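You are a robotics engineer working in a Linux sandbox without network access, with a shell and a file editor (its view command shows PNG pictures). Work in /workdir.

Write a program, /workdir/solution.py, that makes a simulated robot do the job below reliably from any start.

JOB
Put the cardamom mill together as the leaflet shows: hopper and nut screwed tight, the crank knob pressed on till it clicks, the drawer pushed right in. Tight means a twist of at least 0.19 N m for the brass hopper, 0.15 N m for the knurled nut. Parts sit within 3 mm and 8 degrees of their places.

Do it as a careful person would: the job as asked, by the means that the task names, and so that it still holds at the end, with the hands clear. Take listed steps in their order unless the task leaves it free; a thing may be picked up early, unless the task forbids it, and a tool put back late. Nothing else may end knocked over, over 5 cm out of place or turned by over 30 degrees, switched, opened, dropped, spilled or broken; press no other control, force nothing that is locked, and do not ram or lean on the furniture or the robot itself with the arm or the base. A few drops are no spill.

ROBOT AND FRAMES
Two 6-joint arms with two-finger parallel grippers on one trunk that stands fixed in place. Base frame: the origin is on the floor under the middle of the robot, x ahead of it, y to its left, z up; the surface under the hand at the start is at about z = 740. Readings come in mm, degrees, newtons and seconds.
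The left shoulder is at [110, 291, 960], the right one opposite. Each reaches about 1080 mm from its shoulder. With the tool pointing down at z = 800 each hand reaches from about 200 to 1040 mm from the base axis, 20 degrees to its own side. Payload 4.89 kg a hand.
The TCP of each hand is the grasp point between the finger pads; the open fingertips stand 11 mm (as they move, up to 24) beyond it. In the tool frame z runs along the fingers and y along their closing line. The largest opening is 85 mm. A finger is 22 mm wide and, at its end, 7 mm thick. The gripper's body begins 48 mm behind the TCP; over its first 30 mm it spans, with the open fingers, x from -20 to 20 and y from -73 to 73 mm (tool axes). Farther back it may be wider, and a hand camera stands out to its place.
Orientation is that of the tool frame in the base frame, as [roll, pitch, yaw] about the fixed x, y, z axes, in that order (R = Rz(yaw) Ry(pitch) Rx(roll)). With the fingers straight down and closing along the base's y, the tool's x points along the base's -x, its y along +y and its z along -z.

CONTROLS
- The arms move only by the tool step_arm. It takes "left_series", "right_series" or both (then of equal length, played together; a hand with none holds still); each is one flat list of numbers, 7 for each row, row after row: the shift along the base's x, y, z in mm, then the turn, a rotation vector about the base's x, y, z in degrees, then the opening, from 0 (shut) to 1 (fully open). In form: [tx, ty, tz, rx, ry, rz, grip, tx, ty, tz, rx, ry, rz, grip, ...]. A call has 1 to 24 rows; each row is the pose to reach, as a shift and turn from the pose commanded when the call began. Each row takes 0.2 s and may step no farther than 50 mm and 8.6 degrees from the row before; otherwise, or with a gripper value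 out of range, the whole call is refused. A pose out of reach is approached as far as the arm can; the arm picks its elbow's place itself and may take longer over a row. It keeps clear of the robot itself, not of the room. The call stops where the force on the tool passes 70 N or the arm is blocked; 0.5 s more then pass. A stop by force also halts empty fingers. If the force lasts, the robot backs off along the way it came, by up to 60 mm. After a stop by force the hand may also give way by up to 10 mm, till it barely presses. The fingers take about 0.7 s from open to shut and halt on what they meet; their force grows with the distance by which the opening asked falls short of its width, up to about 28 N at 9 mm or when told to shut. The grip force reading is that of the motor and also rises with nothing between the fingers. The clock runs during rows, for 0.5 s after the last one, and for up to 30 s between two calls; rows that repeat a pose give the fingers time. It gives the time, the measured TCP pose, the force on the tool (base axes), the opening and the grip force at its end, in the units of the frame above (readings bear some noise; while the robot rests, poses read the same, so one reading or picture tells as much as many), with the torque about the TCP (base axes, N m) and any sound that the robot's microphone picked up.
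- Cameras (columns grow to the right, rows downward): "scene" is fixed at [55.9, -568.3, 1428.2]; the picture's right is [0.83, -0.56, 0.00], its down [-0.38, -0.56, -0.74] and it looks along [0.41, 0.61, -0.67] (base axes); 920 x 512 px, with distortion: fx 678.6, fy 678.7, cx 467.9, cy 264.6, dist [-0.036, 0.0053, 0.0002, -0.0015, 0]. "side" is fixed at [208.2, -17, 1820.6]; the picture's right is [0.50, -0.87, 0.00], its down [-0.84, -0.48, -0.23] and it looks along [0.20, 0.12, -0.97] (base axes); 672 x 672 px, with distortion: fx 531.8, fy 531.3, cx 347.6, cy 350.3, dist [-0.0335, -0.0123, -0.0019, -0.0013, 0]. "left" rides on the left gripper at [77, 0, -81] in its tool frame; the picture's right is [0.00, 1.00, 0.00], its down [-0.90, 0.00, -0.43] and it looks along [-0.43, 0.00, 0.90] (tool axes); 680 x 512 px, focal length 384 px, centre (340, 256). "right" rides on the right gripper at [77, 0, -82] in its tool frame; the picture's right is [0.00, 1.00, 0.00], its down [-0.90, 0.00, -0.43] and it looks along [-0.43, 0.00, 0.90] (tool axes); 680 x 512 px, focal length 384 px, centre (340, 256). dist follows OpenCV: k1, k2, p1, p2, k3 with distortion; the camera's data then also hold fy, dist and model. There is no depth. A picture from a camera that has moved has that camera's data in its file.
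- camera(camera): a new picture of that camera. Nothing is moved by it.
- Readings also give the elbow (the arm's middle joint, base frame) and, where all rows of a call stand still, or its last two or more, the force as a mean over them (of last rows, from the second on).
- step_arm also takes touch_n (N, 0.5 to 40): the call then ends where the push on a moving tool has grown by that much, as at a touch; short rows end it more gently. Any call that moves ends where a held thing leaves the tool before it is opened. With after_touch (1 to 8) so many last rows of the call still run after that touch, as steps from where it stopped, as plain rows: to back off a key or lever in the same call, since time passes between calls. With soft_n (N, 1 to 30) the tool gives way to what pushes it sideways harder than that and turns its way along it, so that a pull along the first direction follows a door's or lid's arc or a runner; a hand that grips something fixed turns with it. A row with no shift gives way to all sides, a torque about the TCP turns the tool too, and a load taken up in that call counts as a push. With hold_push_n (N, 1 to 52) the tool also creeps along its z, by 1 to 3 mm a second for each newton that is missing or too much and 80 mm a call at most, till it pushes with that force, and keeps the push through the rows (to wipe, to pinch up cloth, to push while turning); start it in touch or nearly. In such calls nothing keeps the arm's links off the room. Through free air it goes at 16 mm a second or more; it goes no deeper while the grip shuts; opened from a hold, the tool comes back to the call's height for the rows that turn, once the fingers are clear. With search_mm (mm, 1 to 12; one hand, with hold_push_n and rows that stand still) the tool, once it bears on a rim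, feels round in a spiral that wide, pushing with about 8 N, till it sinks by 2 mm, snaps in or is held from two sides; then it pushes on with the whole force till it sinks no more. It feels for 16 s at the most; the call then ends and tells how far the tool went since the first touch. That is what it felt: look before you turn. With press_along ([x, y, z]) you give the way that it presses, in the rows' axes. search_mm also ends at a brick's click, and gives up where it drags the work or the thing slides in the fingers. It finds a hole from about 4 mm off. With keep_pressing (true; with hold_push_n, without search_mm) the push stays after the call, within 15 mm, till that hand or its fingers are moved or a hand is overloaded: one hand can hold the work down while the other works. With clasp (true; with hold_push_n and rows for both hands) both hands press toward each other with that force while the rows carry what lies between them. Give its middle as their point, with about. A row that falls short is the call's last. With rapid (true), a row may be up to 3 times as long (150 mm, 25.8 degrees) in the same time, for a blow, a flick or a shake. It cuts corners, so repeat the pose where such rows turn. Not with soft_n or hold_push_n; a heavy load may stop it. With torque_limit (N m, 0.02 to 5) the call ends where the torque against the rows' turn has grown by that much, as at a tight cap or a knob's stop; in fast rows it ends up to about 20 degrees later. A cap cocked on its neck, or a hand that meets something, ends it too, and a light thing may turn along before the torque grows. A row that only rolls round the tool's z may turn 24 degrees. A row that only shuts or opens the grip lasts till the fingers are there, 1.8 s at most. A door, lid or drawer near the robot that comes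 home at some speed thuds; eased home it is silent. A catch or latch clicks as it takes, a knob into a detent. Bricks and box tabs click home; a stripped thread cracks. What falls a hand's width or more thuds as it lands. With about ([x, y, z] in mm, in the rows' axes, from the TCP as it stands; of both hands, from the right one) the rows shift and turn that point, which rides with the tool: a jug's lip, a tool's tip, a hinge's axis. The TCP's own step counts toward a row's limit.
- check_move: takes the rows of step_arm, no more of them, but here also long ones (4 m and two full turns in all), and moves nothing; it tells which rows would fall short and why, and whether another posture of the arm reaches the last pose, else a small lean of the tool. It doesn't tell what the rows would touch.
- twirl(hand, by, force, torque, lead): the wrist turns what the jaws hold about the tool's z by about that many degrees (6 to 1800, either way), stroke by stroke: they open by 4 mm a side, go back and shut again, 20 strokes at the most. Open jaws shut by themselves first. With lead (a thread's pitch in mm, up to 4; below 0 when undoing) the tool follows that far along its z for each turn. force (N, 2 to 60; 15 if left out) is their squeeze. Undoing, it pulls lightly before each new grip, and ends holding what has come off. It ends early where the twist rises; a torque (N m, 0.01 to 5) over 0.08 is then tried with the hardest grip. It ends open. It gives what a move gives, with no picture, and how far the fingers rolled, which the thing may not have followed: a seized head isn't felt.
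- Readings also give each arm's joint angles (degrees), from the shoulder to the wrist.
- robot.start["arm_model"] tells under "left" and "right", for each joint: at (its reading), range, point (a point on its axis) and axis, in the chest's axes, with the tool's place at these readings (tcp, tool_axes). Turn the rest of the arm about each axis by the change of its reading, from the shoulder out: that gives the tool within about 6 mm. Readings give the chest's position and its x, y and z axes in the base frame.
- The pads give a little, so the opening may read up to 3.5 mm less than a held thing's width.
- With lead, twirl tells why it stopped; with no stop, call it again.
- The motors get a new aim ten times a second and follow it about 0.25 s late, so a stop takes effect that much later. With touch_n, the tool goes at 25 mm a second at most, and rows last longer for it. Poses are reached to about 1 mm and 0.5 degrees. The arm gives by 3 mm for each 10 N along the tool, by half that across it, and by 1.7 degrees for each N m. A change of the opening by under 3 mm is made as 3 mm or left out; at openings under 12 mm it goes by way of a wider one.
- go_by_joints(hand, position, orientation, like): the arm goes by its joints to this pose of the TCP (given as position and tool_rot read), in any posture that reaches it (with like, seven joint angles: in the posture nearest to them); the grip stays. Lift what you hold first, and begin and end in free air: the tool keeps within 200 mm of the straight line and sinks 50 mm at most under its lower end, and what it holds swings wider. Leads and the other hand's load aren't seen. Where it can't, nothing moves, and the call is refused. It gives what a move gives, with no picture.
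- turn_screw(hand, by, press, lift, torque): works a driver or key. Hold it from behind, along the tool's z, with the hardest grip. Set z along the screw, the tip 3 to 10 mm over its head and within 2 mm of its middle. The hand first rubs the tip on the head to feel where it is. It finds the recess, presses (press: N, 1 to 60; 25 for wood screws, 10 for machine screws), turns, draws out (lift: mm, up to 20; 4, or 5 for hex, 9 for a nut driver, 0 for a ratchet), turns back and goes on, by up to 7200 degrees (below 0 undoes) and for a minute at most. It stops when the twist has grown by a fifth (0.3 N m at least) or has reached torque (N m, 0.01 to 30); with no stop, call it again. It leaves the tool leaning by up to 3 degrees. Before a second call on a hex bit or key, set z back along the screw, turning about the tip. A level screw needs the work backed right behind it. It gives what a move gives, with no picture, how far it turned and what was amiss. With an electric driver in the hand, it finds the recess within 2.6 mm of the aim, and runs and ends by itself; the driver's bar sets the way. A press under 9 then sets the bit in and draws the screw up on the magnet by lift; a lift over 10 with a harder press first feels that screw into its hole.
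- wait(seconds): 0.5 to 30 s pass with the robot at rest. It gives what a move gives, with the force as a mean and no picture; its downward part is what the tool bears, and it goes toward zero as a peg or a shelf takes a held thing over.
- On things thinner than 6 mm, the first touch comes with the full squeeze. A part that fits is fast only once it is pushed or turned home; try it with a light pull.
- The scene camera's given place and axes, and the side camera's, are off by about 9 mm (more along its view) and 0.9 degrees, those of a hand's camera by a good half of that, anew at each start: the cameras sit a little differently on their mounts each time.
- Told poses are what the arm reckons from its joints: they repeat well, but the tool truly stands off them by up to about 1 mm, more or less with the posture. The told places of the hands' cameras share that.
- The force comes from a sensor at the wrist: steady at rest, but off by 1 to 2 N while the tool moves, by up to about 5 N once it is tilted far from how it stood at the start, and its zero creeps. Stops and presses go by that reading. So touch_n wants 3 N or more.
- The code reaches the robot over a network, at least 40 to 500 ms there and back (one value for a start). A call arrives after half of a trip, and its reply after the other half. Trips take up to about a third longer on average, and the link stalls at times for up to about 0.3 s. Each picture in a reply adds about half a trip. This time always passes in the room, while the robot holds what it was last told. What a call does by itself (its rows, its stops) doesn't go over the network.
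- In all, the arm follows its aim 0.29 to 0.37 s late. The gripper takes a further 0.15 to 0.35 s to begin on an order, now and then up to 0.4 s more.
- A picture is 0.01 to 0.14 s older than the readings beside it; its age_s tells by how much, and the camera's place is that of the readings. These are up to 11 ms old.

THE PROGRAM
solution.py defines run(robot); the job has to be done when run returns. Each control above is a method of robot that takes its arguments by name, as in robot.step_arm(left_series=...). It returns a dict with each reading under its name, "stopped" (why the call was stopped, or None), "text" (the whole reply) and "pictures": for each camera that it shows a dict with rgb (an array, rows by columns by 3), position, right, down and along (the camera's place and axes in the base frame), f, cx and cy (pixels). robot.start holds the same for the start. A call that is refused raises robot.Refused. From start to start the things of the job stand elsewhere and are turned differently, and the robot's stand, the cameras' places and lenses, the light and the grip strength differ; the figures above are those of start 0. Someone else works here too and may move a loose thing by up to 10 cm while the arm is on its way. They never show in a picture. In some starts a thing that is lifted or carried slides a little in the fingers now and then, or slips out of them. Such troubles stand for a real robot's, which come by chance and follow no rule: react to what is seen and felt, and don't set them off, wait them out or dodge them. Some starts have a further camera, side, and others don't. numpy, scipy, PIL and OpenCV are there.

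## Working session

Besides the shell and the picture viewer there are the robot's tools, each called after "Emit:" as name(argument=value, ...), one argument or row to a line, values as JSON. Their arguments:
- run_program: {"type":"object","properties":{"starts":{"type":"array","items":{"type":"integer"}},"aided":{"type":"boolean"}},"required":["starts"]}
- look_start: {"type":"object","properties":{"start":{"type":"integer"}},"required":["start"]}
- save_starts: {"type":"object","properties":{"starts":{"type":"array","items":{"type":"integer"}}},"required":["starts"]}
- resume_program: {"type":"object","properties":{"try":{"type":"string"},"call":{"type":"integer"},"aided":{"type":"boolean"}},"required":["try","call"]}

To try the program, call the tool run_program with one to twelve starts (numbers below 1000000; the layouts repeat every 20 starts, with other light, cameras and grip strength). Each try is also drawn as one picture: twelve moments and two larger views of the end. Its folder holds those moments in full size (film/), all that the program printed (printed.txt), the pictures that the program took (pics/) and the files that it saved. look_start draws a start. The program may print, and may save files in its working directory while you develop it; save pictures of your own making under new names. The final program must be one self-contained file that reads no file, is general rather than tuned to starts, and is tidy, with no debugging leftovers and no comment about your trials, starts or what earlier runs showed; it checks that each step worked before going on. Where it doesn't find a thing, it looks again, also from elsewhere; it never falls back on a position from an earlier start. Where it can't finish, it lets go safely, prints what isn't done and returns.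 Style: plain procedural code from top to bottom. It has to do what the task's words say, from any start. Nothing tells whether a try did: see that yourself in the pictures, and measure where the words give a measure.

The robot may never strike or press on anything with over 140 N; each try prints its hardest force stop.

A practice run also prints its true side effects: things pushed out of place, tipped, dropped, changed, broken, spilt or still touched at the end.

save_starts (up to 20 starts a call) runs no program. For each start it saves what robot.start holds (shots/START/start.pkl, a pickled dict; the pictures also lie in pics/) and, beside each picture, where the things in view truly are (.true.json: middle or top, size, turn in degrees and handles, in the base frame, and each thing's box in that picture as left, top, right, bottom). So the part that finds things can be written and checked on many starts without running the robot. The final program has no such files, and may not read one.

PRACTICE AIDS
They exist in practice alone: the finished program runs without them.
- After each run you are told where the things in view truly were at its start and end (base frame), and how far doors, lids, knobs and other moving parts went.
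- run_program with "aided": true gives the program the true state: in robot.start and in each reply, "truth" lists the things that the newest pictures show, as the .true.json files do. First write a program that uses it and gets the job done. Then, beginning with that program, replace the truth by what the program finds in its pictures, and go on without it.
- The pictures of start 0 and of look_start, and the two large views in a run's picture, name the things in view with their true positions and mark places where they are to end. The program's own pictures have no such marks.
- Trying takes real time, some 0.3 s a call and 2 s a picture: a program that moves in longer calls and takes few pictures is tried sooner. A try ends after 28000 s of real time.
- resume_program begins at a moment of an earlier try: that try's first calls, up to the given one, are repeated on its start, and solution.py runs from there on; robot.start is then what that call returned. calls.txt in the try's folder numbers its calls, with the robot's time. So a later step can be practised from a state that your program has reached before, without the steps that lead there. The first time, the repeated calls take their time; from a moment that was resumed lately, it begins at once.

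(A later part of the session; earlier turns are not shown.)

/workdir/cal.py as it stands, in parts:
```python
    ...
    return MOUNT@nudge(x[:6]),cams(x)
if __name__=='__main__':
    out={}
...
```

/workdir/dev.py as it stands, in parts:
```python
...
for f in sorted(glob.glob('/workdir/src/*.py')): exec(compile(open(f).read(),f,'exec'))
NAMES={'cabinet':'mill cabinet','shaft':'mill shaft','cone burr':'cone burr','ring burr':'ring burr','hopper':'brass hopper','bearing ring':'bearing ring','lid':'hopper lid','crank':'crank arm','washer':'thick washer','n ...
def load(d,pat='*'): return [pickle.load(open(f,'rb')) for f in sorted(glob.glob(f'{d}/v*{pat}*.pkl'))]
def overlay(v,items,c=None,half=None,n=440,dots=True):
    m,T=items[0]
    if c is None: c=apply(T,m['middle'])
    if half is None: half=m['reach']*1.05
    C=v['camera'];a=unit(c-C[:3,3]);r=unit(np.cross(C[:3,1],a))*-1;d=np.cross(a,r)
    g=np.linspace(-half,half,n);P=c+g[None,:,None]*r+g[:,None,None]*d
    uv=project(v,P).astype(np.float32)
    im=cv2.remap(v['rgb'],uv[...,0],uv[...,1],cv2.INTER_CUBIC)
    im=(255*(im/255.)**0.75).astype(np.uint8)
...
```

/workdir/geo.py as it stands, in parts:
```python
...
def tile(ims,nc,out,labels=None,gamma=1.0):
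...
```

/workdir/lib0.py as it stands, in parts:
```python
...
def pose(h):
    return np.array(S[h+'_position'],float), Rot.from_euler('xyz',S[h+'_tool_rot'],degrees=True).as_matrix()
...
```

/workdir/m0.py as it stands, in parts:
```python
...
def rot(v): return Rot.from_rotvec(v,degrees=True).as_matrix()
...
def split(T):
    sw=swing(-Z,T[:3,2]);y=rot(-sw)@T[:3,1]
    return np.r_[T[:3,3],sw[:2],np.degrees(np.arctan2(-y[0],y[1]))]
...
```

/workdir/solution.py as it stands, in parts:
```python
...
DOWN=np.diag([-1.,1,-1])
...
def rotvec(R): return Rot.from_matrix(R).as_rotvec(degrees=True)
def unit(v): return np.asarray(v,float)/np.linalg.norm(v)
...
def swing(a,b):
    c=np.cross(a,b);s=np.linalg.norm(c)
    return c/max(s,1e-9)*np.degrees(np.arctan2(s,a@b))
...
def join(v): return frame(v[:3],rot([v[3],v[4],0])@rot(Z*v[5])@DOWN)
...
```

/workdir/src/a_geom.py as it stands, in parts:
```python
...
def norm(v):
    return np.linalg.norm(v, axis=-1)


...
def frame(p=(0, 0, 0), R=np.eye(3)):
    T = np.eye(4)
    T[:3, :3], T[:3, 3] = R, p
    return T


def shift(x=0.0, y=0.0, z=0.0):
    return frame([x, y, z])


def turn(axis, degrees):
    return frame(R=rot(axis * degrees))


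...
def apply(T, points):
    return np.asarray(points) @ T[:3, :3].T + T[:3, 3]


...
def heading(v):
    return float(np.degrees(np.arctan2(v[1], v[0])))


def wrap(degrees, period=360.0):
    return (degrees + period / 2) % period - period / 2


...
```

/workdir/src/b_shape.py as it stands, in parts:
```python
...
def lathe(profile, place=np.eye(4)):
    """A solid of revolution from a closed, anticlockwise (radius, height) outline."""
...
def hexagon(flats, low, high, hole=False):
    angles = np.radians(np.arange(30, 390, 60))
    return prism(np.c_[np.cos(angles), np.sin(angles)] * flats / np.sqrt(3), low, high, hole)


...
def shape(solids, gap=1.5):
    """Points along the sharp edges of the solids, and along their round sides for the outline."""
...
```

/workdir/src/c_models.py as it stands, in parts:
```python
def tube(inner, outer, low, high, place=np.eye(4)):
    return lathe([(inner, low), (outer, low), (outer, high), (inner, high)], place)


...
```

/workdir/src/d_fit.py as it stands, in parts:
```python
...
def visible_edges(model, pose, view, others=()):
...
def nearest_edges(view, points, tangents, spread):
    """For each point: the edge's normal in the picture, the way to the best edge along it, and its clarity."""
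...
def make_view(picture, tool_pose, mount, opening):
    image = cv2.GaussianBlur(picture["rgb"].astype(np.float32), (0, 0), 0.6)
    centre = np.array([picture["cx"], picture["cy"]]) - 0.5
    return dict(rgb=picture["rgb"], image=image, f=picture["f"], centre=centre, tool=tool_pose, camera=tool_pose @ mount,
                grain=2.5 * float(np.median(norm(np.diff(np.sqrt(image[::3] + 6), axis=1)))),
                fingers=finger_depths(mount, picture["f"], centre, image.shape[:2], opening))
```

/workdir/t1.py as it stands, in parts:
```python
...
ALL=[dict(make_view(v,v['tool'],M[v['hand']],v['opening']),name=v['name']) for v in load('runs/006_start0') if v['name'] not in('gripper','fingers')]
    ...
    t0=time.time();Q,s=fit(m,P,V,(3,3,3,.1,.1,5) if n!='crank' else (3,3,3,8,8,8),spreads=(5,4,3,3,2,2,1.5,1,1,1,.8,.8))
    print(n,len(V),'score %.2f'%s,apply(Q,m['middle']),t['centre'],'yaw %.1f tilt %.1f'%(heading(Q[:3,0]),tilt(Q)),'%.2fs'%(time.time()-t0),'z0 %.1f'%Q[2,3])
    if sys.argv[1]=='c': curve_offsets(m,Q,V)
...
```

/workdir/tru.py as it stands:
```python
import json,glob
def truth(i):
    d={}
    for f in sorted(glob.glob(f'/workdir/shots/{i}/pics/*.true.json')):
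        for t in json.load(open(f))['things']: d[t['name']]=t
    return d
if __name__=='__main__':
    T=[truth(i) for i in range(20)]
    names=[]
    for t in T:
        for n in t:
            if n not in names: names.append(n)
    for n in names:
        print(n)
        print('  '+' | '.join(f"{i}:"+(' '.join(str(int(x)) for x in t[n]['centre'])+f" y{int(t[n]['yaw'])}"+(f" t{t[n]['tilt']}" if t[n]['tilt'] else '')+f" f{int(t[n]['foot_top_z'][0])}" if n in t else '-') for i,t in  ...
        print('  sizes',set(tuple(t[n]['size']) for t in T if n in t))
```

View /workdir/v/a.png

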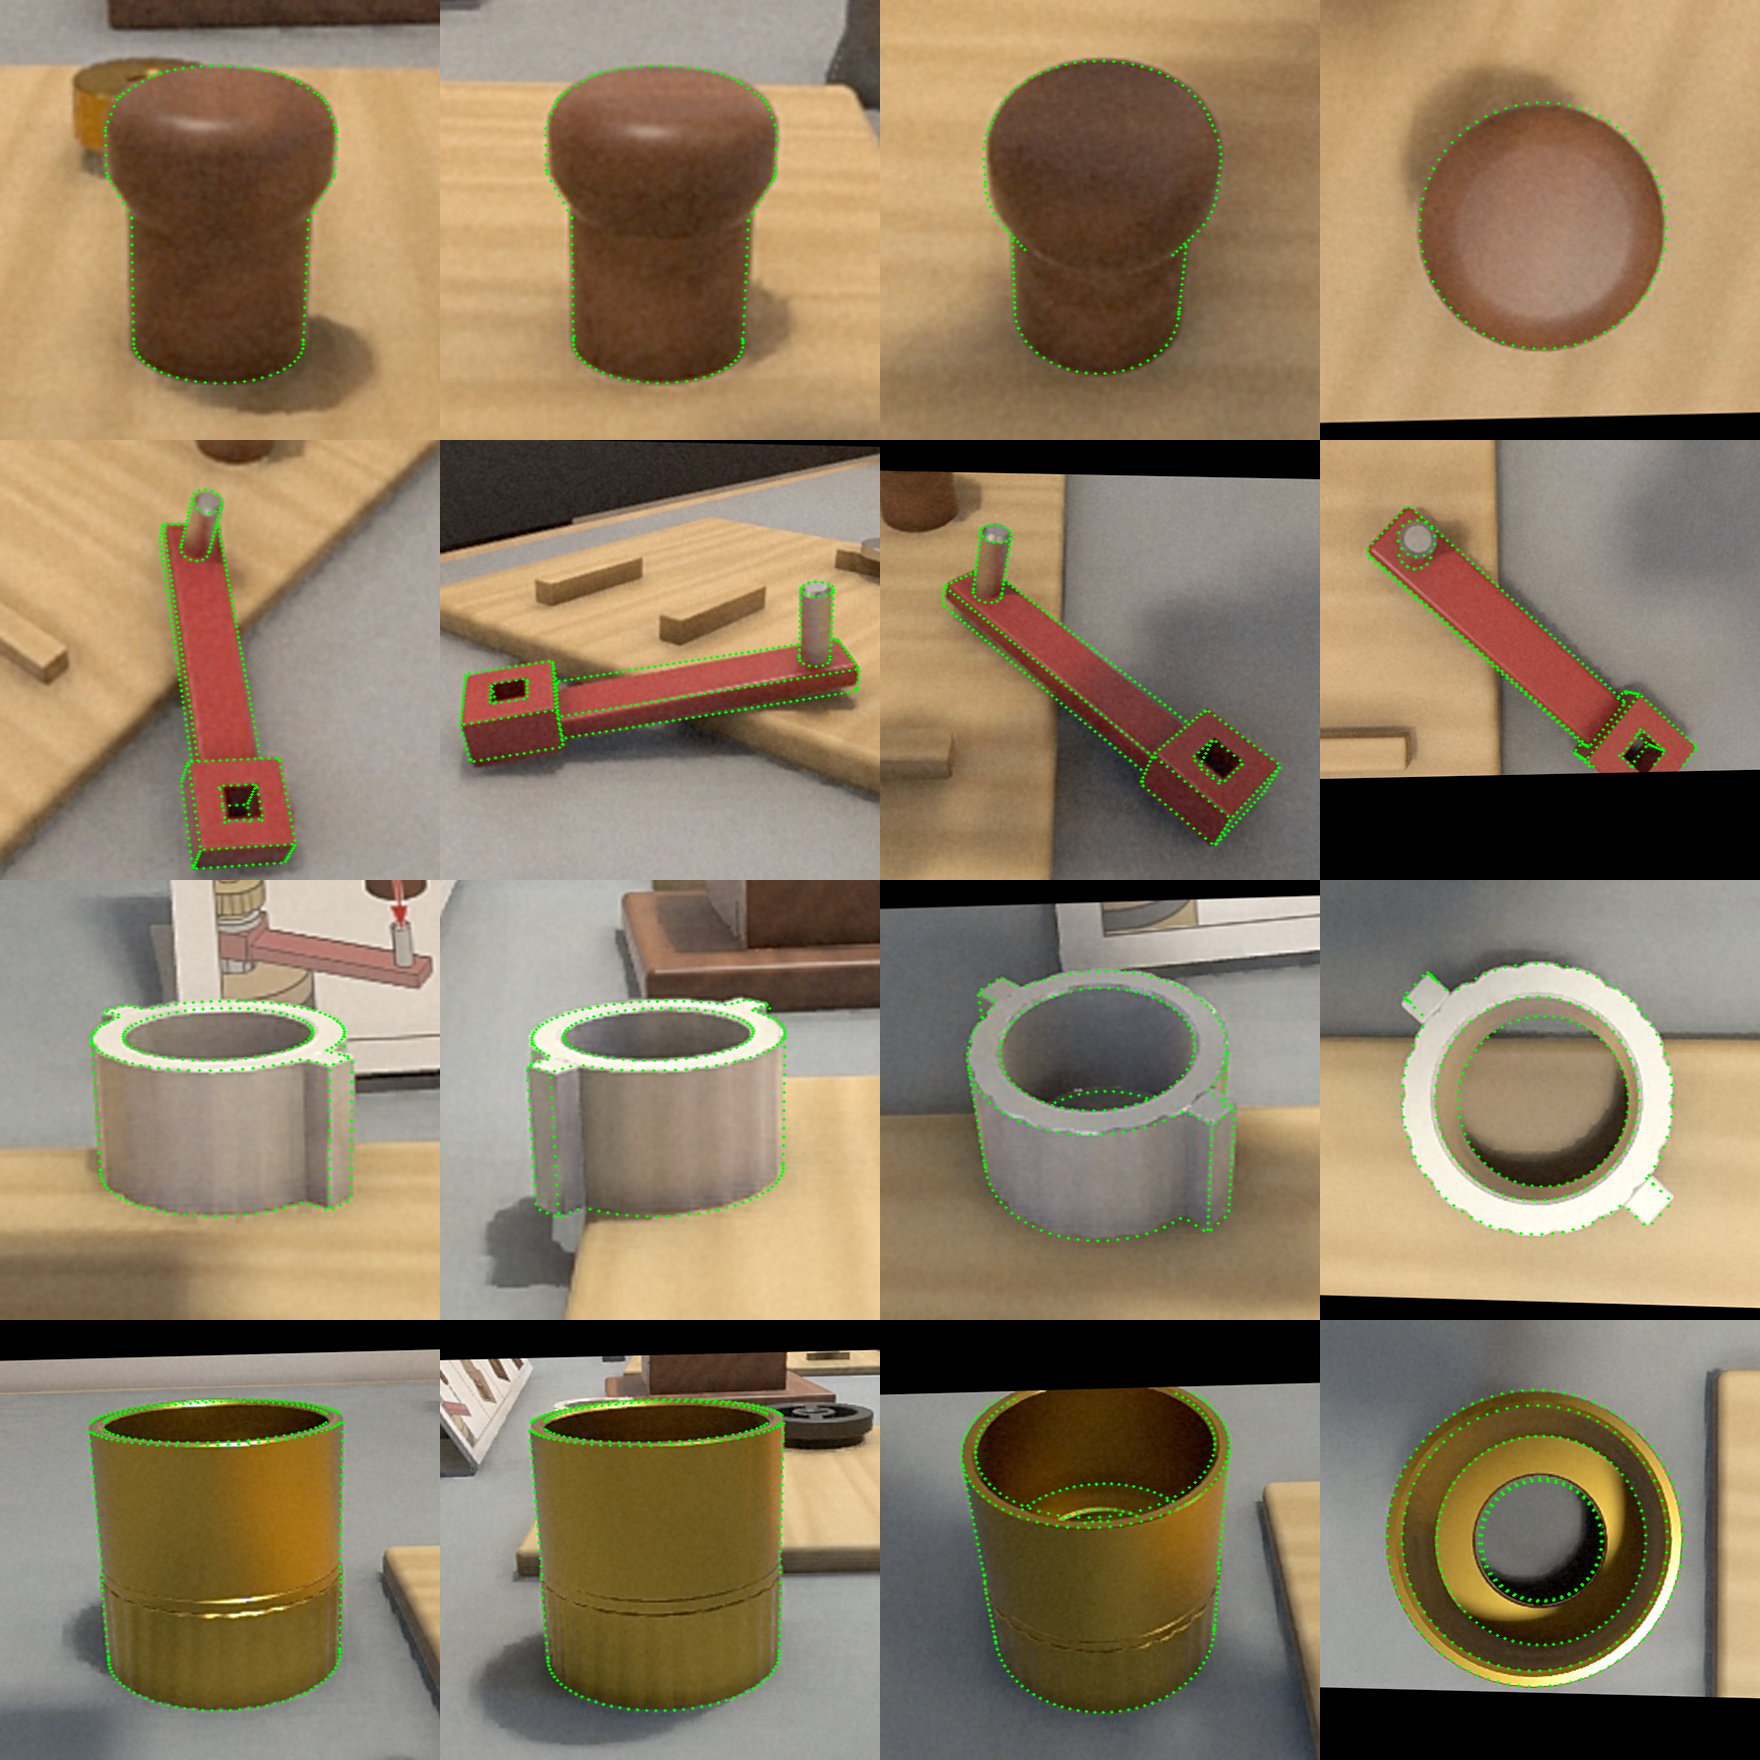

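```bash
cd /workdir; python3 t1.py c "bearing ring" drawer shaft cabinet
```

```text
bearing ring 3 score 0.58 [437.86 275.14 757.14] [438.0, 275.0, 757.0] yaw -94.8 tilt 0.0 0.09s z0 750.1
    circle r=22.0 at [-0. -0.  0.] (dr,dax) [-0.07  0.39] n 68 inl 0.43
    circle r=25.0 at [-0.  0.  0.] (dr,dax) [-0.26  0.45] n 55 inl 0.74
    circle r=28.5 at [-0. -0.  5.] (dr,dax) [-0.11  1.25] n 84 inl 0.43
    circle r=28.5 at [-0. -0. 14.] (dr,dax) [-0.04 -0.  ] n 262 inl 0.67
    circle r=21.7 at [ 0.35 -0.   14.  ] (dr,dax) [-0.52  0.3 ] n 186 inl 0.56
    circle r=10.3 at [-0.37 -0.   14.  ] (dr,dax) [-0.02  0.05] n 78 inl 0.61
    circle r=6.5 at [-0. -0. 14.] (dr,dax) [-0.28 -0.18] n 60 inl 0.37
    line at [15. -3. 14.] (dy,dz) [0.05 0.07] n 18 inl 0.64
    line at [15.  3. 14.] (dy,dz) [-0.4   0.37] n 18 inl 0.67
    line at [-15.  -3.  14.] (dy,dz) [ 0.02 -0.  ] n 18 inl 0.69
    line at [-15.   3.  14.] (dy,dz) [ 0.11 -0.15] n 18 inl 0.76
    line at [15. -3.  5.] (dy,dz) [-0.17 -0.39] n 11 inl 0.60
    line at [-15.  -3.   5.] (dy,dz) [-0.15  0.21] n 11 inl 0.47
drawer 3 score 0.58 [326.81 298.63 767.54] [327, 299, 767] yaw 115.9 tilt 0.1 0.08s z0 750.0
    line at [-28.   0.  35.] (dx,dz) [0.5  0.05] n 64 inl 0.46
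    line at [ -0. -40.  35.] (dy,dz) [ 0.02 -0.12] n 46 inl 0.56
    line at [28.  0. 35.] (dx,dz) [-0.08  0.17] n 88 inl 0.72
    line at [ 0. 40. 35.] (dy,dz) [-0.1 -0. ] n 66 inl 0.62
    line at [-28.  -40.   17.5] (dx,dy) [-0.58  0.82] n 28 inl 0.70
    line at [ 28.  -40.   17.5] (dx,dy) [-0.02 -0.01] n 28 inl 0.63
    line at [28.  40.  17.5] (dx,dy) [-0.1  -0.34] n 28 inl 0.88
    line at [ 0. 36.  3.] (dy,dz) [ 1.14 -0.71] n 20 inl 0.89
    line at [-24.    0.5  35. ] (dx,dz) [0.13 0.05] n 53 inl 0.93
    line at [ -0. -35.  35.] (dy,dz) [-1.21 -0.19] n 33 inl 0.82
    line at [24.   0.5 35. ] (dx,dz) [ 0.08 -0.06] n 77 inl 0.76
    line at [ 0. 36. 35.] (dy,dz) [ 0.45 -0.23] n 57 inl 0.54
    line at [-24.  36.  19.] (dx,dy) [-0.17  0.53] n 26 inl 0.39
    circle r=8.0 at [ -0. -49.  17.] (dr,dax) [ 0.64 -0.49] n 26 inl 0.23
    circle r=8.0 at [ -0. -58.  17.] (dr,dax) [-0.02  0.08] n 42 inl 0.14
shaft 3 score 0.60 [514.25 -82.91 816.21] [515.0, -83.0, 815.0] yaw -89.5 tilt 0.0 0.08s z0 751.5
    line at [ -2.5    4.33 103.  ] (out,z) [-0.32 -0.22] n 9 inl 0.59
    line at [ -2.5   -4.33 103.  ] (out,z) [ 0.13 -0.44] n 15 inl 0.41
    line at [  2.5   -4.33 103.  ] (out,z) [-0.19  0.24] n 12 inl 0.63
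    line at [  0.   -3.5 113. ] (dy,dz) [0.01 0.6 ] n 15 inl 0.70
    circle r=3.0 at [ -0.  -0. 113.] (dr,dax) [0.05 0.18] n 19 inl 0.30
    circle r=3.0 at [ -0.   -0.  129.5] (dr,dax) [-0.3  -0.43] n 30 inl 0.14
cabinet 8 score 0.47 [482.12  92.1  782.48] [482.0, 92.0, 783.0] yaw -84.0 tilt 0.1 0.38s z0 739.5
    line at [  0. -75.   0.] (dy,dz) [0.02 1.6 ] n 172 inl 0.69
    line at [-65.   0.  12.] (dx,dz) [0.25 0.53] n 233 inl 0.47
    line at [  0. -75.  12.] (dy,dz) [-0.16 -0.43] n 276 inl 0.40
    line at [65.  0. 12.] (dx,dz) [-0.41  0.8 ] n 229 inl 0.55
    line at [-65. -75.   6.] (dx,dy) [0.64 0.89] n 21 inl 0.42
    line at [ 65. -75.   6.] (dx,dy) [-0.86  0.61] n 22 inl 0.48
    line at [ -0. -44.  12.] (dy,dz) [-1.65  1.96] n 41 inl 0.66
    line at [-44.  -44.   30.5] (dx,dy) [-0.7  -1.71] n 54 inl 0.13
    line at [ 44.  -44.   30.5] (dx,dy) [-0.67 -1.26] n 58 inl 0.13
    line at [  0. -45.  49.] (dy,dz) [ 0.61 -1.95] n 132 inl 0.24
    line at [-50.    3.5  76. ] (dx,dz) [0.19 0.28] n 248 inl 0.53
    line at [  0. -45.  76.] (dy,dz) [-0.01  0.22] n 231 inl 0.07
    line at [50.   3.5 76. ] (dx,dz) [-0.08 -0.06] n 251 inl 0.68
    line at [-0. 52. 76.] (dy,dz) [ 1.01 -1.32] n 264 inl 0.24
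    line at [ 50.  -45.   62.5] (dx,dy) [ 1.08 -0.1 ] n 46 inl 0.06
    circle r=20.0 at [ 0.  0. 76.] (dr,dax) [0.49 0.17] n 164 inl 0.38
    circle r=24.0 at [ 0. -0. 76.] (dr,dax) [0.02 0.04] n 130 inl 0.45
    circle r=24.0 at [ 0. -0. 86.] (dr,dax) [ 0.34 -0.07] n 346 inl 0.59
    circle r=20.0 at [ 0.  0. 86.] (dr,dax) [ 0.26 -0.01] n 288 inl 0.63
    line at [ 0.  4. 76.] (dy,dz) [0.08 0.36] n 15 inl 0.47
    circle r=4.5 at [-0.  0. 76.] (dr,dax) [-0.13 -0.21] n 75 inl 0.46
    line at [-0. 75. 12.] (dy,dz) [ 0.31 -1.72] n 186 inl 0.66
    line at [65. 75.  6.] (dx,dy) [-1.02 -0.59] n 11 inl 0.37
    line at [44.  46.  30.5] (dx,dy) [1.05 0.23] n 20 inl 0.37
    line at [50.  52.  62.5] (dx,dy) [-1.78 -0.02] n 18 inl 0.44
```

View /workdir/v/a.png

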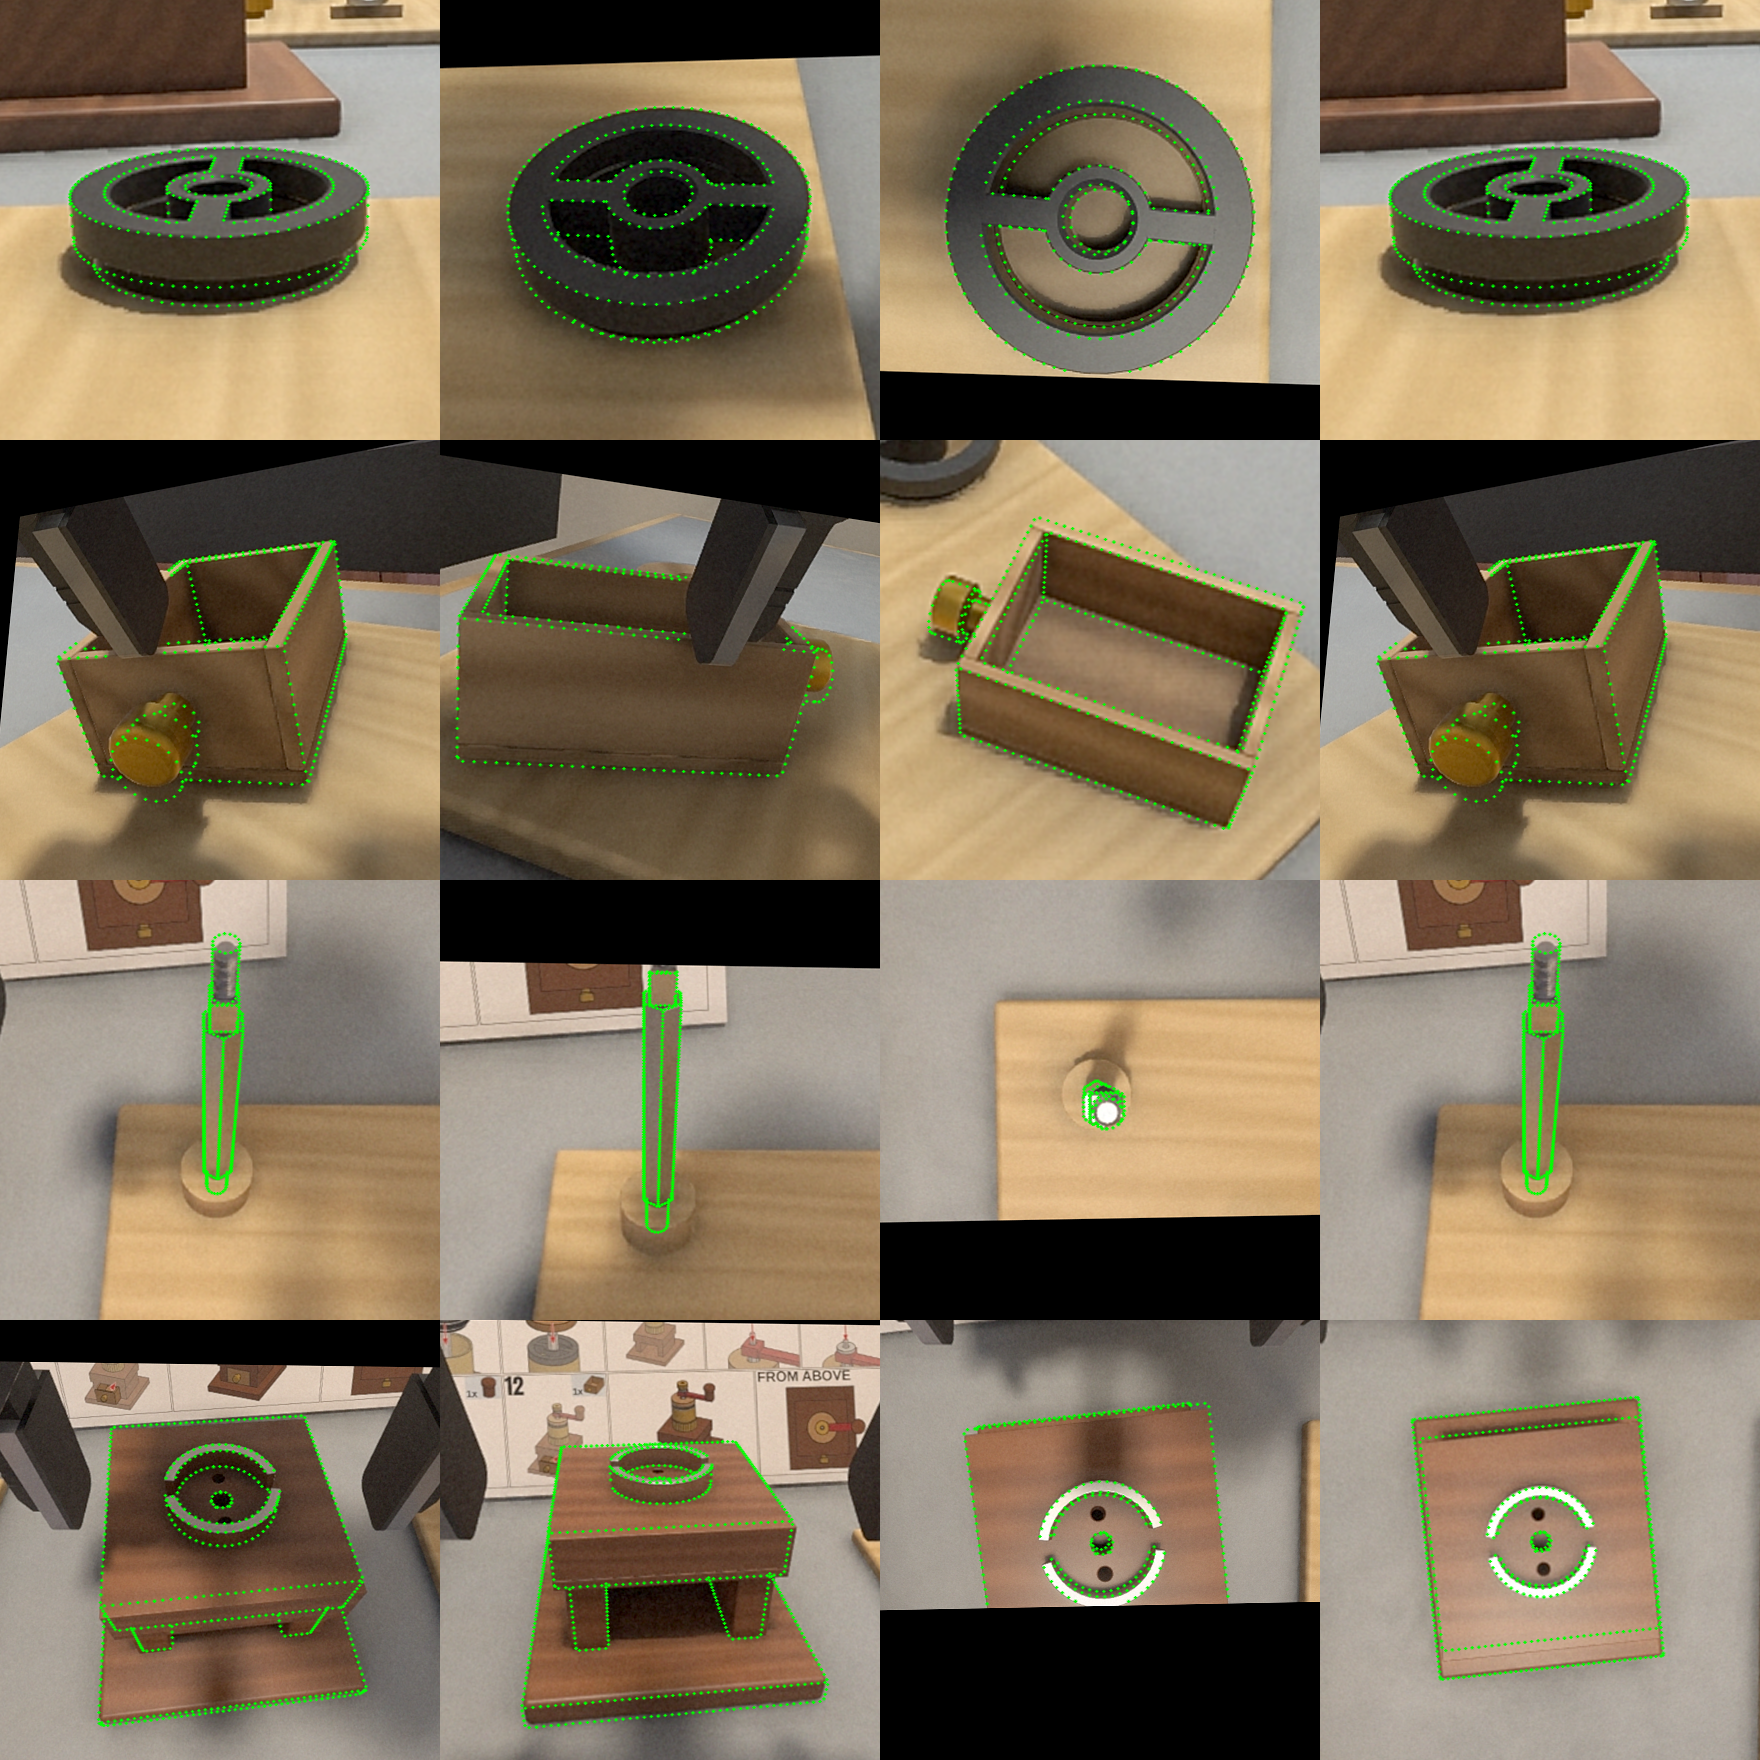

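```bash
cd /workdir; cat > dims.py <<'E'
from dev import *
def refine(fn,p,sets,rounds=3,slack=(2,2,2,.1,.1,3),fixed=(),rng=2.0):
    # sets: list of [pose, views]
    def sc(p,sp):
        m=fn(**p);tot=0;n=0
        for P,V in sets:
            for v in V:
                a,t=visible_edges(m,P,v)
                if len(a)<3: continue
                _,o,c=nearest_edges(v,apply(P,a),t@P[:3,:3].T,1.5);tot+=(c*np.exp(-.5*(o/sp)**2)).sum();n+=len(c)
        return tot/n
    for r in range(rounds):
        for s in sets: s[0],q=fit(fn(**p),s[0],s[1],slack,spreads=(2,1.5,1,1,.8,.8))
        for k in p:
            if k in fixed: continue
            ds=np.linspace(-1,1,7)*rng/(1+1.5*r);v=np.array([sc({**p,k:p[k]+d},[1.,.7,.6,.6][r]) for d in ds]);i=v.argmax()
            lo,hi=max(0,i-1),min(7,i+2)
            d=ds[i]
            if hi-lo==3: d+=(ds[1]-ds[0])*.5*(v[lo]-v[hi-1])/(v[lo]-2*v[i]+v[hi-1]-1e-12)
            p[k]=round(float(p[k]+d),2)
    print('score %.2f'%q,p,[s[0][:3,3] for s in sets],flush=True)
    return p
if __name__=='__main__':
    import sys
    src=open('t1.py').read().split('ims=[]')[0];exec(src)
    def st(n,dz=0):
        t=T0[NAMES[n]];m=SHAPES[n]
        if n=='drawer': t['centre']=[327,299,767]
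        R=rot(Z*t['yaw'])
        if n=='crank': R=R@rot(Y*-11)
        V=[v for v in ALL if v['name']==(NAMES[n].replace(' ','_') if n!='cabinet' else 'cab')]
        return [[frame(np.array(t['centre'])-R@m['middle']+Z*dz,R),V[1:] if n=='bearing ring' else V]]
    if sys.argv[1]=='0':
        refine(lambda b,w,f,k,t,h,s,ri,ro,sl,rh:shape([box(-65,65,-75,75,0,b),box(-w,w,-f,k,b,t),box(-50,50,-50,50,t,h),box(-s,s,-60,36,b,t,hole=True),tube(ri,ro,h,86),box(-26,26,-sl,sl,h,88,hole=True),dict(tube(0,rh,t,h),hole=True)],3),dict(b=13,w=44,f=44,k=45,t=51,h=76,s=29,ri=20.3,ro=24.2,sl=4,rh=4.4),st('cabinet'),rng=2.5)
        refine(lambda a,b,c,q,r:shape([tube(0,4,0,18),hexagon(a,18,b),box(-q,q,-q,q,b,c),lathe([(0,c),(r,c),(r,128.7),(2.2,129.5),(0,129.5)])],1.2),dict(a=10,b=104,c=114,q=3.5,r=3),st('shaft'),slack=(2,2,.05,1,1,3),rng=1.5)
    else:
        refine(lambda h,lo,hi,w,x,r,top,q,e,hw:shape([box(-hw,hw,-hw,hw,0,h),box(hw,e,-w,w,lo,hi),tube(0,r,hi,top,shift(x)),box(-q,q,-q,q,0,h,hole=True)]),dict(h=10.5,lo=0,hi=6,w=6.8,x=70,r=3.4,top=24,q=3.7,e=78,hw=10),st('crank'),slack=(3,3,3,8,8,8),rng=1.2)
        refine(lambda ri,ro,l,w:shape([tube(ri,ro,0,22),box(18,l,-w,w,0,22),box(-l,-18,-w,w,0,22)]),dict(ri=14.5,ro=19.3,l=23.8,w=2.9),st('ring burr'),rng=.8)
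        refine(lambda a,b,c,d,e,f,g:shape([lathe([(a,0),(b,0),(b,c),(28.5,c),(28.5,14),(a,14)]),tube(d,e,0,14),box(9,23,-f,f,g,14),box(-23,-9,-f,f,g,14)],2),dict(a=21.5,b=24.8,c=6,d=6.2,e=10,f=3,g=5),st('bearing ring'),rng=.8)
        refine(lambda a,b,c,z,r,k,rn:shape([box(-28,28,-40,40,0,35),box(-a,a,-b,b,c,35,hole=True),lathe([(0,0),(rn,0),(rn,k),(r,k),(r,18),(0,18)],shift(0,-40,z)@turn(X,90))],2.5),dict(a=24,b=36.2,c=3,z=19,r=8,k=10,rn=5),st('drawer'),rng=1.5)
        refine(lambda a,b,c,d,e:shape([lathe([(24.5,0),(a,0),(a,20),(b,22),(b,58),(c,58),(c,d),(e,d),(e,22),(24.5,22)])],2),dict(a=29,b=28.4,c=25.5,d=26,e=16),st('hopper'),rng=.8)
        refine(lambda a,b,c:shape([lathe([(a,0),(b,0),(b,10),(c,10),(a,10-(c-a))])],2),dict(a=6.5,b=28.5,c=7.8),st('lid'),rng=.6)
        refine(lambda a,b,c,d,e:shape([lathe([(0,0),(a,0),(a,b),(c,d),(c,26),(0,26)]),hexagon(e,0,26,hole=True)],1),dict(a=13,b=4,c=10,d=15,e=10.6),st('cone burr'),rng=.8)
        refine(lambda a,b,c,d:shape([lathe([(3.5,0),(a,0),(a,b),(14,c),(14,d),(12.8,32),(10,34),(0,34),(0,20),(3.5,20)])],1.2),dict(a=11,b=18,c=23.5,d=29),st('knob'),rng=1.5)
E
(python3 dims.py 0 > o0.txt 2>&1 &) ; python3 dims.py 1; sleep 20; cat o0.txt
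```

```text
score 0.67 {'h': 11.62, 'lo': 0.52, 'hi': 5.36, 'w': 6.55, 'x': 70.11, 'r': 3.45, 'top': 22.58, 'q': 3.68, 'e': 77.7, 'hw': 9.86} [array([ 344.96, -241.48,  743.03])]
score 0.68 {'ri': 14.55, 'ro': 19.37, 'l': 23.74, 'w': 3.04} [array([543.98, 286.37, 749.98])]
score 0.74 {'a': 20.98, 'b': 24.23, 'c': 6.41, 'd': 6.25, 'e': 10.03, 'f': 3.01, 'g': 4.3} [array([437.87, 275.18, 750.1 ])]
score 0.68 {'a': 24.08, 'b': 36.32, 'c': 4.2, 'z': 20.04, 'r': 7.77, 'k': 9.21, 'rn': 4.89} [array([318.75, 294.66, 750.02])]
score 0.68 {'a': 28.8, 'b': 28.39, 'c': 25.39, 'd': 26.29, 'e': 16.5} [array([508.18, 477.22, 740.04])]
score 0.72 {'a': 6.51, 'b': 28.39, 'c': 7.71} [array([303.96, 429.17, 750.35])]
score 0.64 {'a': 13.26, 'b': 3.72, 'c': 9.77, 'd': 14.73, 'e': 10.47} [array([ 577.6 , -220.76,  739.9 ])]
score 0.73 {'a': 11.29, 'b': 18.93, 'c': 24.41, 'd': 29.83} [array([ 439.64, -166.93,  750.07])]
score 0.61 {'b': 11.71, 'w': 46.08, 'f': 45.19, 'k': 45.58, 't': 51.34, 'h': 76.02, 's': 29.04, 'ri': 20.28, 'ro': 24.29, 'sl': 4.62, 'rh': 4.36} [array([482.21,  92.06, 739.36])]
score 0.62 {'a': 9.98, 'b': 103.65, 'c': 114.72, 'q': 3.48, 'r': 2.84} [array([514.04, -82.9 , 750.24])]
```

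```bash
cd /workdir; cat > src/c_models.py <<'E'
def tube(inner, outer, low, high, place=np.eye(4)):
    return lathe([(inner, low), (outer, low), (outer, high), (inner, high)], place)


def peg(radius, low, high, place=np.eye(4)):
    return lathe([(0, low), (radius, low), (radius, high - 0.8), (radius - 0.8, high), (0, high)], place)


SHAPES = {
    "cabinet": shape([box(-65, 65, -75, 75, 0, 12), box(-46, 46, -45, 45, 12, 51), box(-50, 50, -50, 50, 51, 76),
                      box(-29, 29, -60, 36, 12, 51, hole=True), tube(20.3, 24.3, 76, 86),
                      box(-26, 26, -4.5, 4.5, 76, 88, hole=True), dict(tube(0, 4.3, 50, 77), hole=True)], 3),
    "shaft": shape([tube(0, 4, 0, 18), hexagon(10, 18, 103.6), box(-3.5, 3.5, -3.5, 3.5, 103.6, 114.6), peg(2.9, 114.6, 129.5)], 1.2),
    "cone burr": shape([lathe([(0, 0), (13.2, 0), (13.2, 3.7), (9.85, 14.7), (9.85, 26), (0, 26)]), hexagon(10.5, -1, 27, hole=True)], 1),
    "ring burr": shape([tube(14.5, 19.4, 0, 22), box(18, 23.8, -3, 3, 0, 22), box(-23.8, -18, -3, 3, 0, 22)]),
    "hopper": shape([lathe([(24.5, 0), (28.9, 0), (28.9, 20), (28.4, 22), (28.4, 58), (25.4, 58), (25.4, 26.2), (16.5, 26.2), (16.5, 22), (24.5, 22)])], 2),
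    "bearing ring": shape([lathe([(21, 0), (24.5, 0), (24.5, 6.2), (28.5, 6.2), (28.5, 14), (21, 14)]), tube(6.25, 10, 0, 14),
                           box(9, 23, -3, 3, 4.5, 14), box(-23, -9, -3, 3, 4.5, 14)], 2),
    "lid": shape([lathe([(6.5, 0), (28.4, 0), (28.4, 10), (7.7, 10), (6.5, 8.8)])], 2),
    "crank": shape([box(-9.9, 9.9, -9.9, 9.9, 0, 11.8), box(9.9, 77.8, -6.7, 6.7, 0.3, 5.7), peg(3.5, 5.7, 23.5, shift(70)),
                    box(-3.7, 3.7, -3.7, 3.7, -1, 13, hole=True)]),
    "washer": shape([tube(3.8, 10.9, 0, 4)], 1),
    "nut": shape([lathe([(3.4, 0), (9, 0), (9, 5), (12.8, 5), (12.8, 15), (4, 15), (3.4, 14.4)])], 1),
    "knob": shape([lathe([(3.5, 0), (11.2, 0), (11.2, 19), (14, 24.3), (14, 29.7), (12.8, 32), (10, 34), (0, 34), (0, 20), (3.5, 20)])], 1.2),
    "drawer": shape([box(-28, 28, -40, 40, 0, 35), box(-24, 24, -36.2, 36.2, 4, 36, hole=True),
                     lathe([(0, 0), (5, 0), (5, 9.2), (7.8, 9.2), (7.8, 18), (0, 18)], shift(0, -40, 20) @ turn(X, 90))], 2.5),
}
E
cat > src/e_arm.py <<'E'
# ---------------------------------------------------------------- the arms

HANDS = ("right", "left")
SIDE = {"left": 1, "right": -1}
state = dict(now={}, aim={}, grip={}, mount={}, held={})


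class Trouble(Exception):
    """A step did not work out."""


def call(control, **arguments):
    reply = getattr(state["robot"], control)(**arguments)
    state["now"].update(reply)
    return reply


def tool(hand):
    now = state["now"]
    return frame(now[hand + "_position"], Rotation.from_euler("xyz", now[hand + "_tool_rot"], degrees=True).as_matrix())


def opening(hand):
    return float(state["now"][hand + "_opening"])


def force(hand):
    return np.array(state["now"][hand + "_contact_force"], float)


def pointing(p, yaw=0.0, lean=0.0):
    """A tool pose with the fingers down; a lean above 0 takes the camera up and over the TCP."""
    return frame(p, rot(Z * yaw) @ rot(Y * lean) @ DOWN)


def arm_heading(hand, p):
    """The tool yaw that leaves the wrist in the middle of its range."""
    way = p - [60, 420 * SIDE[hand], 0]
    return heading(way) + SIDE[hand] * np.degrees(np.arcsin(min(1, 127 / norm(way[:2]))))


def to_numbers(hand, pose):
    """A tool pose as place, swing from the vertical and yaw: straight lines in these keep the wrist in range."""
    swung = swing(-Z, pose[:3, 2])
    middle = arm_heading(hand, pose[:3, 3])
    return np.r_[pose[:3, 3], swung[:2], middle + wrap(heading(rot(-swung) @ pose[:3, 1]) - 90 - middle)]


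def to_pose(numbers):
    return frame(numbers[:3], rot([numbers[3], numbers[4], 0]) @ rot(Z * numbers[5]) @ DOWN)


def path(hand, start, goals, step=46.0, degrees=8.0):
    poses, a = [], to_numbers(hand, start)
    for goal in goals:
        b = to_numbers(hand, goal)
        n = int(max(1, np.ceil(norm((b - a)[:3]) / step), np.ceil(norm((b - a)[3:]) / degrees)))
        poses += [to_pose(a + (b - a) * k / n) for k in range(1, n + 1)]
        a = b
    return poses


def series(hand, poses):
    aim = state["aim"][hand]
    rows = [[*(p[:3, 3] - aim[:3, 3]), *rotvec(p[:3, :3] @ aim[:3, :3].T), state["grip"][hand] / 85] for p in poses]
    return {hand + "_series": [float(number) for row in rows for number in row]}


def play(hand, poses, **options):
    """Runs through the poses; gives the last reply. The commanded pose is kept track of in state["aim"]."""
    for first in range(0, len(poses), 20):
        part = poses[first:first + 20]
        reply = call("step_arm", **series(hand, part), **options)
        state["aim"][hand] = part[-1].copy()
        if reply["stopped"] or "out of reach" in reply["text"] or options.get("hold_push_n") or options.get("soft_n"):
            state["aim"][hand] = tool(hand)
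            break
    return reply


def move(hand, *goals, step=46.0, degrees=8.0, settle=2, **options):
    poses = path(hand, state["aim"][hand], goals, step, degrees)
    reply = play(hand, poses + poses[-1:] * settle, **options)
    if settle and norm(force(hand)) < 4:
        lag = tool(hand)[:3, 3] - state["aim"][hand][:3, 3]
        state["aim"][hand][:3, 3] += lag * (1.0 if norm(lag) > 1.5 else 0.3)
    return reply


def set_grip(hand, width):
    state["grip"][hand] = float(np.clip(width, 0, 85))
    play(hand, [state["aim"][hand]])
    return opening(hand)


def look(hand):
    picture = state["robot"].camera(camera=hand)["pictures"][hand]
    view = make_view(picture, tool(hand), state["mount"][hand], opening(hand))
    return dev_saw(hand, picture, view)  # DEV
    return view
E
cat > src/f_cal.py <<'E'
# ---------------------------------------------------------------- how the hand cameras truly sit

NOMINAL_MOUNT = frame([76.8, 0, -81.25], rot(Y * -25.5) @ rot(Z * 90))


def features(view):
    grey = cv2.createCLAHE(2.0, (4, 4)).apply(cv2.cvtColor(view["rgb"], cv2.COLOR_RGB2GRAY))
    finder = cv2.SIFT_create(1200, contrastThreshold=0.02, enable_precise_upscale=True)
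    spots, looks = finder.detectAndCompute(grey, (view["fingers"] > 0).astype(np.uint8))
    pixels = np.array([spot.pt for spot in spots])
    return unit(np.c_[(pixels - view["centre"]) / view["f"], np.ones(len(pixels))]), np.sqrt(looks / looks.sum(1, keepdims=True))


def matched_rays(views):
    found, matches = [features(view) for view in views], []
    for i, (rays_a, looks_a) in enumerate(found):
        for j, (rays_b, looks_b) in enumerate(found[:i]):
            alike = looks_a @ looks_b.T
            mate, best, index = alike.argmax(1), alike.max(1), np.arange(len(alike))
            mutual = alike.argmax(0)[mate] == index
            alike[index, mate] = 0
            ok = mutual & (1 - best < 0.7 * (1 - alike.max(1)))
            matches.append(np.c_[np.tile([i, j], (ok.sum(), 1)), rays_a[ok], rays_b[mate[ok]]])
    return np.vstack(matches)


def cross_rays(cameras, matches):
    """By how many pixels each pair of rays misses, and the point where they come closest."""
    first, second = cameras[matches[:, 0].astype(int)], cameras[matches[:, 1].astype(int)]
    a = np.einsum("nij,nj->ni", first[:, :3, :3], matches[:, 2:5])
    b = np.einsum("nij,nj->ni", second[:, :3, :3], matches[:, 5:])
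    between, normal = second[:, :3, 3] - first[:, :3, 3], np.cross(a, b)
    size = norm(normal) + 1e-6
    far_a, far_b = ((np.cross(between, ray) * normal).sum(1) / size ** 2 for ray in (b, a))
    return 384 * (between * normal).sum(1) / size / np.hypot(far_a, far_b), first[:, :3, 3] + a * far_a[:, None], size


def calibrate(views):
    """The camera's place on the hand that makes the rays of all views meet, and the points where they do."""
    def nudge(x):
        return frame(x[:3], rot(x[3:6]))

    def cameras(x):
        tools = [view["tool"] @ nudge(x[6 * k + 6:]) for k, view in enumerate(views)]
        return np.array(tools) @ NOMINAL_MOUNT @ nudge(x)

    x = np.zeros(6 + 6 * len(views))
    stiffness = 1 / np.r_[[7] * 3, [0.5] * 3, ([0.2] * 3 + [0.04] * 3) * len(views)] ** 2
    matches = matched_rays(views)
    miss, points, _ = cross_rays(cameras(x), matches)
    matches = matches[(abs(miss) < 30) & (points[:, 2] > 650) & (points[:, 2] < 1040)]
    for spread in (10, 5, 2.5, 1.2, 0.6, 0.5, 0.4):
        miss = cross_rays(cameras(x), matches)[0]
        J = np.array([cross_rays(cameras(x + 1e-4 * d), matches)[0] - miss for d in np.eye(len(x))]).T / 1e-4
        weight = 1 / (1 + (miss / spread) ** 2) ** 2 / (3 * spread ** 2)
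        x -= np.linalg.solve(J.T @ (J * weight[:, None]) + np.diag(stiffness), J.T @ (weight * miss) + stiffness * x)
    miss, points, angle = cross_rays(cameras(x), matches)
    return NOMINAL_MOUNT @ nudge(x), points[(abs(miss) < 0.8) & (angle > 0.15)]
E
cat > devhooks.py <<'E'
import pickle, time
np.set_printoptions(precision=2,suppress=True,linewidth=200)
DEVN=[0]
def dev_saw(hand,picture,view):
    DEVN[0]+=1;view['n']=DEVN[0]
    d=dict(f=picture['f'],cx=picture['cx'],cy=picture['cy'],jpg=cv2.imencode('.png',picture['rgb'])[1],tool=view['tool'],hand=hand,opening=opening(hand),mount=state['mount'][hand],held=dict(state['held']),clock=state['now']['clock'],tag=state.get('tag'))
    pickle.dump(d,open(f'v{DEVN[0]:03d}_{hand}_{state.get("tag")}.pkl','wb'))
    return view
def log(*a): print('[%.0f]'%state['now']['clock'],*a,flush=True)
def ps(T): return f"{T[:3,3]} yaw {heading(T[:3,0]):.1f} tilt {T[:2,2]*57.3}"
def tell(hand,what=''):
    n=state['now'];t=n['text']
    extra=[l for l in t.split('\n') if not l.startswith(('clock','left_','right_','chest','right joints','left joints'))]
    log(what,tool(hand)[:3,3],'F',force(hand),'T',n[hand+'_torque'],'open',opening(hand),'gf',n[hand+'_grip_force'],n['stopped'],extra)
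def tru(*names):
    r=state['robot'].camera(camera='side')
    log('TRUTH',[(t['name'],t['centre'],t['yaw'],t['tilt']) for t in r.get('truth',[]) if any(n in t['name'] for n in names)])
    return {t['name']:t for t in r.get('truth',[])}
E
cat > build.py <<'E'
import sys,glob
head='import cv2\nimport numpy as np\nfrom scipy.spatial.transform import Rotation\n\n'
upto=sys.argv[2] if len(sys.argv)>2 else 'z'
s=head+'\n\n'.join(open(f).read() for f in sorted(glob.glob('src/*.py')) if f[4]<=upto)+'\n\n'+open('devhooks.py').read()+'\n'+''.join(open(f).read() for f in sys.argv[1].split(',') if f)
open('solution.py','w').write(s)
E
python3 - <<'E'
s=open('/workdir/dev.py').read()
s=s.replace("def load(d,pat='*'): return [pickle.load(open(f,'rb')) for f in sorted(glob.glob(f'{d}/v*{pat}*.pkl'))]","""def load(d,pat='*'): return [pickle.load(open(f,'rb')) for f in sorted(glob.glob(f'{d}/v*{pat}*.pkl'))]
def views(d,pat='*',nums=None,mount=None):
    out=[]
    for f in sorted(glob.glob(f'{d}/v*{pat}*.pkl')):
        n=int(os.path.basename(f)[1:4])
        if nums is not None and n not in nums: continue
        v=pickle.load(open(f,'rb'));v['rgb']=cv2.imdecode(v['jpg'],1)
        out.append(dict(make_view(v,v['tool'],v['mount'] if mount is None else mount[v['hand']],v['opening']),n=n,hand=v['hand'],tag=v['tag'],held=v['held'],opening=v['opening'],clock=v['clock']))
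    return out""")
open('/workdir/dev.py','w').write(s)
E
cat > x0.py <<'E'
NAMES={'cabinet':'mill cabinet','shaft':'mill shaft','cone burr':'cone burr','ring burr':'ring burr','hopper':'brass hopper','bearing ring':'bearing ring','lid':'hopper lid','crank':'crank arm','washer':'thick washer','nut':'knurled nut','knob':'crank knob','drawer':'mill drawer'}
W={}
def begin(robot):
    state['robot']=robot;state['now'].update(robot.start)
    M=pickle.load(open('/workdir/mount0.pkl','rb'))
    for h in HANDS: state['aim'][h]=tool(h);state['grip'][h]=85. if opening(h)>84 else opening(h);state['mount'][h]=M[h]
def guess(n,t):
    t=t[NAMES[n]];R=rot(Z*t['yaw'])
    if n=='crank' and t['tilt']>3: R=R@rot(Y*-11)
    return frame(np.array(t['centre'])-R@SHAPES[n]['middle'],R)
def via(h,g,z=1000,**kw):
    a=state['aim'][h].copy();a[2,3]=max(a[2,3],z);b=g.copy();b[2,3]=max(z,g[2,3])
    r=move(h,a,b,g,**kw)
    if norm(tool(h)[:3,3]-g[:3,3])>2: tell(h,'SHORT')
def park(h): via(h,pointing([420,SIDE[h]*480,1050],0),1000)
def study(h,n,P,yaw,top,slack=(4,4,3,.3,.3,5),z=930):
    c=apply(P,SHAPES[n]['middle']);V=[];state['tag']=n.replace(' ','')
    for dx,dy in((55,-40),(0,0)):
        T=pointing([c[0],c[1],top+55],yaw)@shift(-dx,dy,0)
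        via(h,T,z if not V else 0);V.append(look(h))
    Q,s=fit(SHAPES[n],P,V,slack);log(n,'seen',ps(Q),'%.2f'%s);return Q
def grasp(h,T,width,back=40):
    state['grip'][h]=min(85,width+18)
    move(h,T@shift(0,0,-back),settle=0);move(h,T,step=15);tell(h,'at grasp')
    set_grip(h,0);play(h,[state['aim'][h]]*2);tell(h,'closed')
def inhand(h,n,G,slack=(2,2,.5,2,2,3)):
    v=look(h);Q,s=fit(SHAPES[n],v['tool']@G,[v],slack,spreads=(3,2,1.5,1,1,.8,.8,.8));H=inv(v['tool'])@Q
    log(n,'in hand',H[:3,3],'moved',(inv(G)@H)[:3,3],rotvec(G[:3,:3].T@H[:3,:3]),'%.2f'%s,'view',v['n']);return H,v
def save(name): pickle.dump((W,state['aim'],state['grip']),open(f'/workdir/ck_{name}.pkl','wb'));log('checkpoint',name)
def restore(name):
    w,a,g=pickle.load(open(f'/workdir/ck_{name}.pkl','rb'));W.update(w);state['aim'].update(a);state['grip'].update(g)
E
cat > x1.py <<'E'
def run(robot):
    begin(robot);T={t['name']:t for t in robot.start['truth']};W['T']=T
    park('left');h='right'
    C=study(h,'cabinet',guess('cabinet',T),0,890,z=1000);W['C']=C
    P=study(h,'shaft',guess('shaft',T),0,880,(3,3,1,1,1,4),z=1000)
    G=P@shift(0,0,112)@frame(R=rot(Z*90)@DOWN)
    grasp(h,G,10,50)
    H=inv(tool(h))@P
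    move(h,shift(0,0,30)@G,step=10);tell(h,'lifted')
    goal=C@shift(0,0,76)
    via(h,goal@shift(0,0,25)@inv(H),990)
    H,v=inhand(h,'shaft',H,(1,1,.3,1,1,1))
    C2,s=fit(SHAPES['cabinet'],C,[v],(1,1,.1,.1,.1,1),others=[(SHAPES['shaft'],v['tool']@H)]);log('cab',ps(C2),s)
    goal=C2@shift(0,0,76)
    move(h,goal@shift(0,0,4)@inv(H),step=10);tell(h,'hover');look(h)
    move(h,goal@shift(0,0,-30)@inv(H),step=3,touch_n=5);tell(h,'down');log('bottom',(inv(C2)@tool(h)@H)[:3,3])
    look(h)
    set_grip(h,40);move(h,shift(0,0,70)@state['aim'][h]);v=look(h)
    tru('shaft','cabinet')
    save('shaft')
E
python3 build.py x0.py,x1.py
```

```text
(no output)
```

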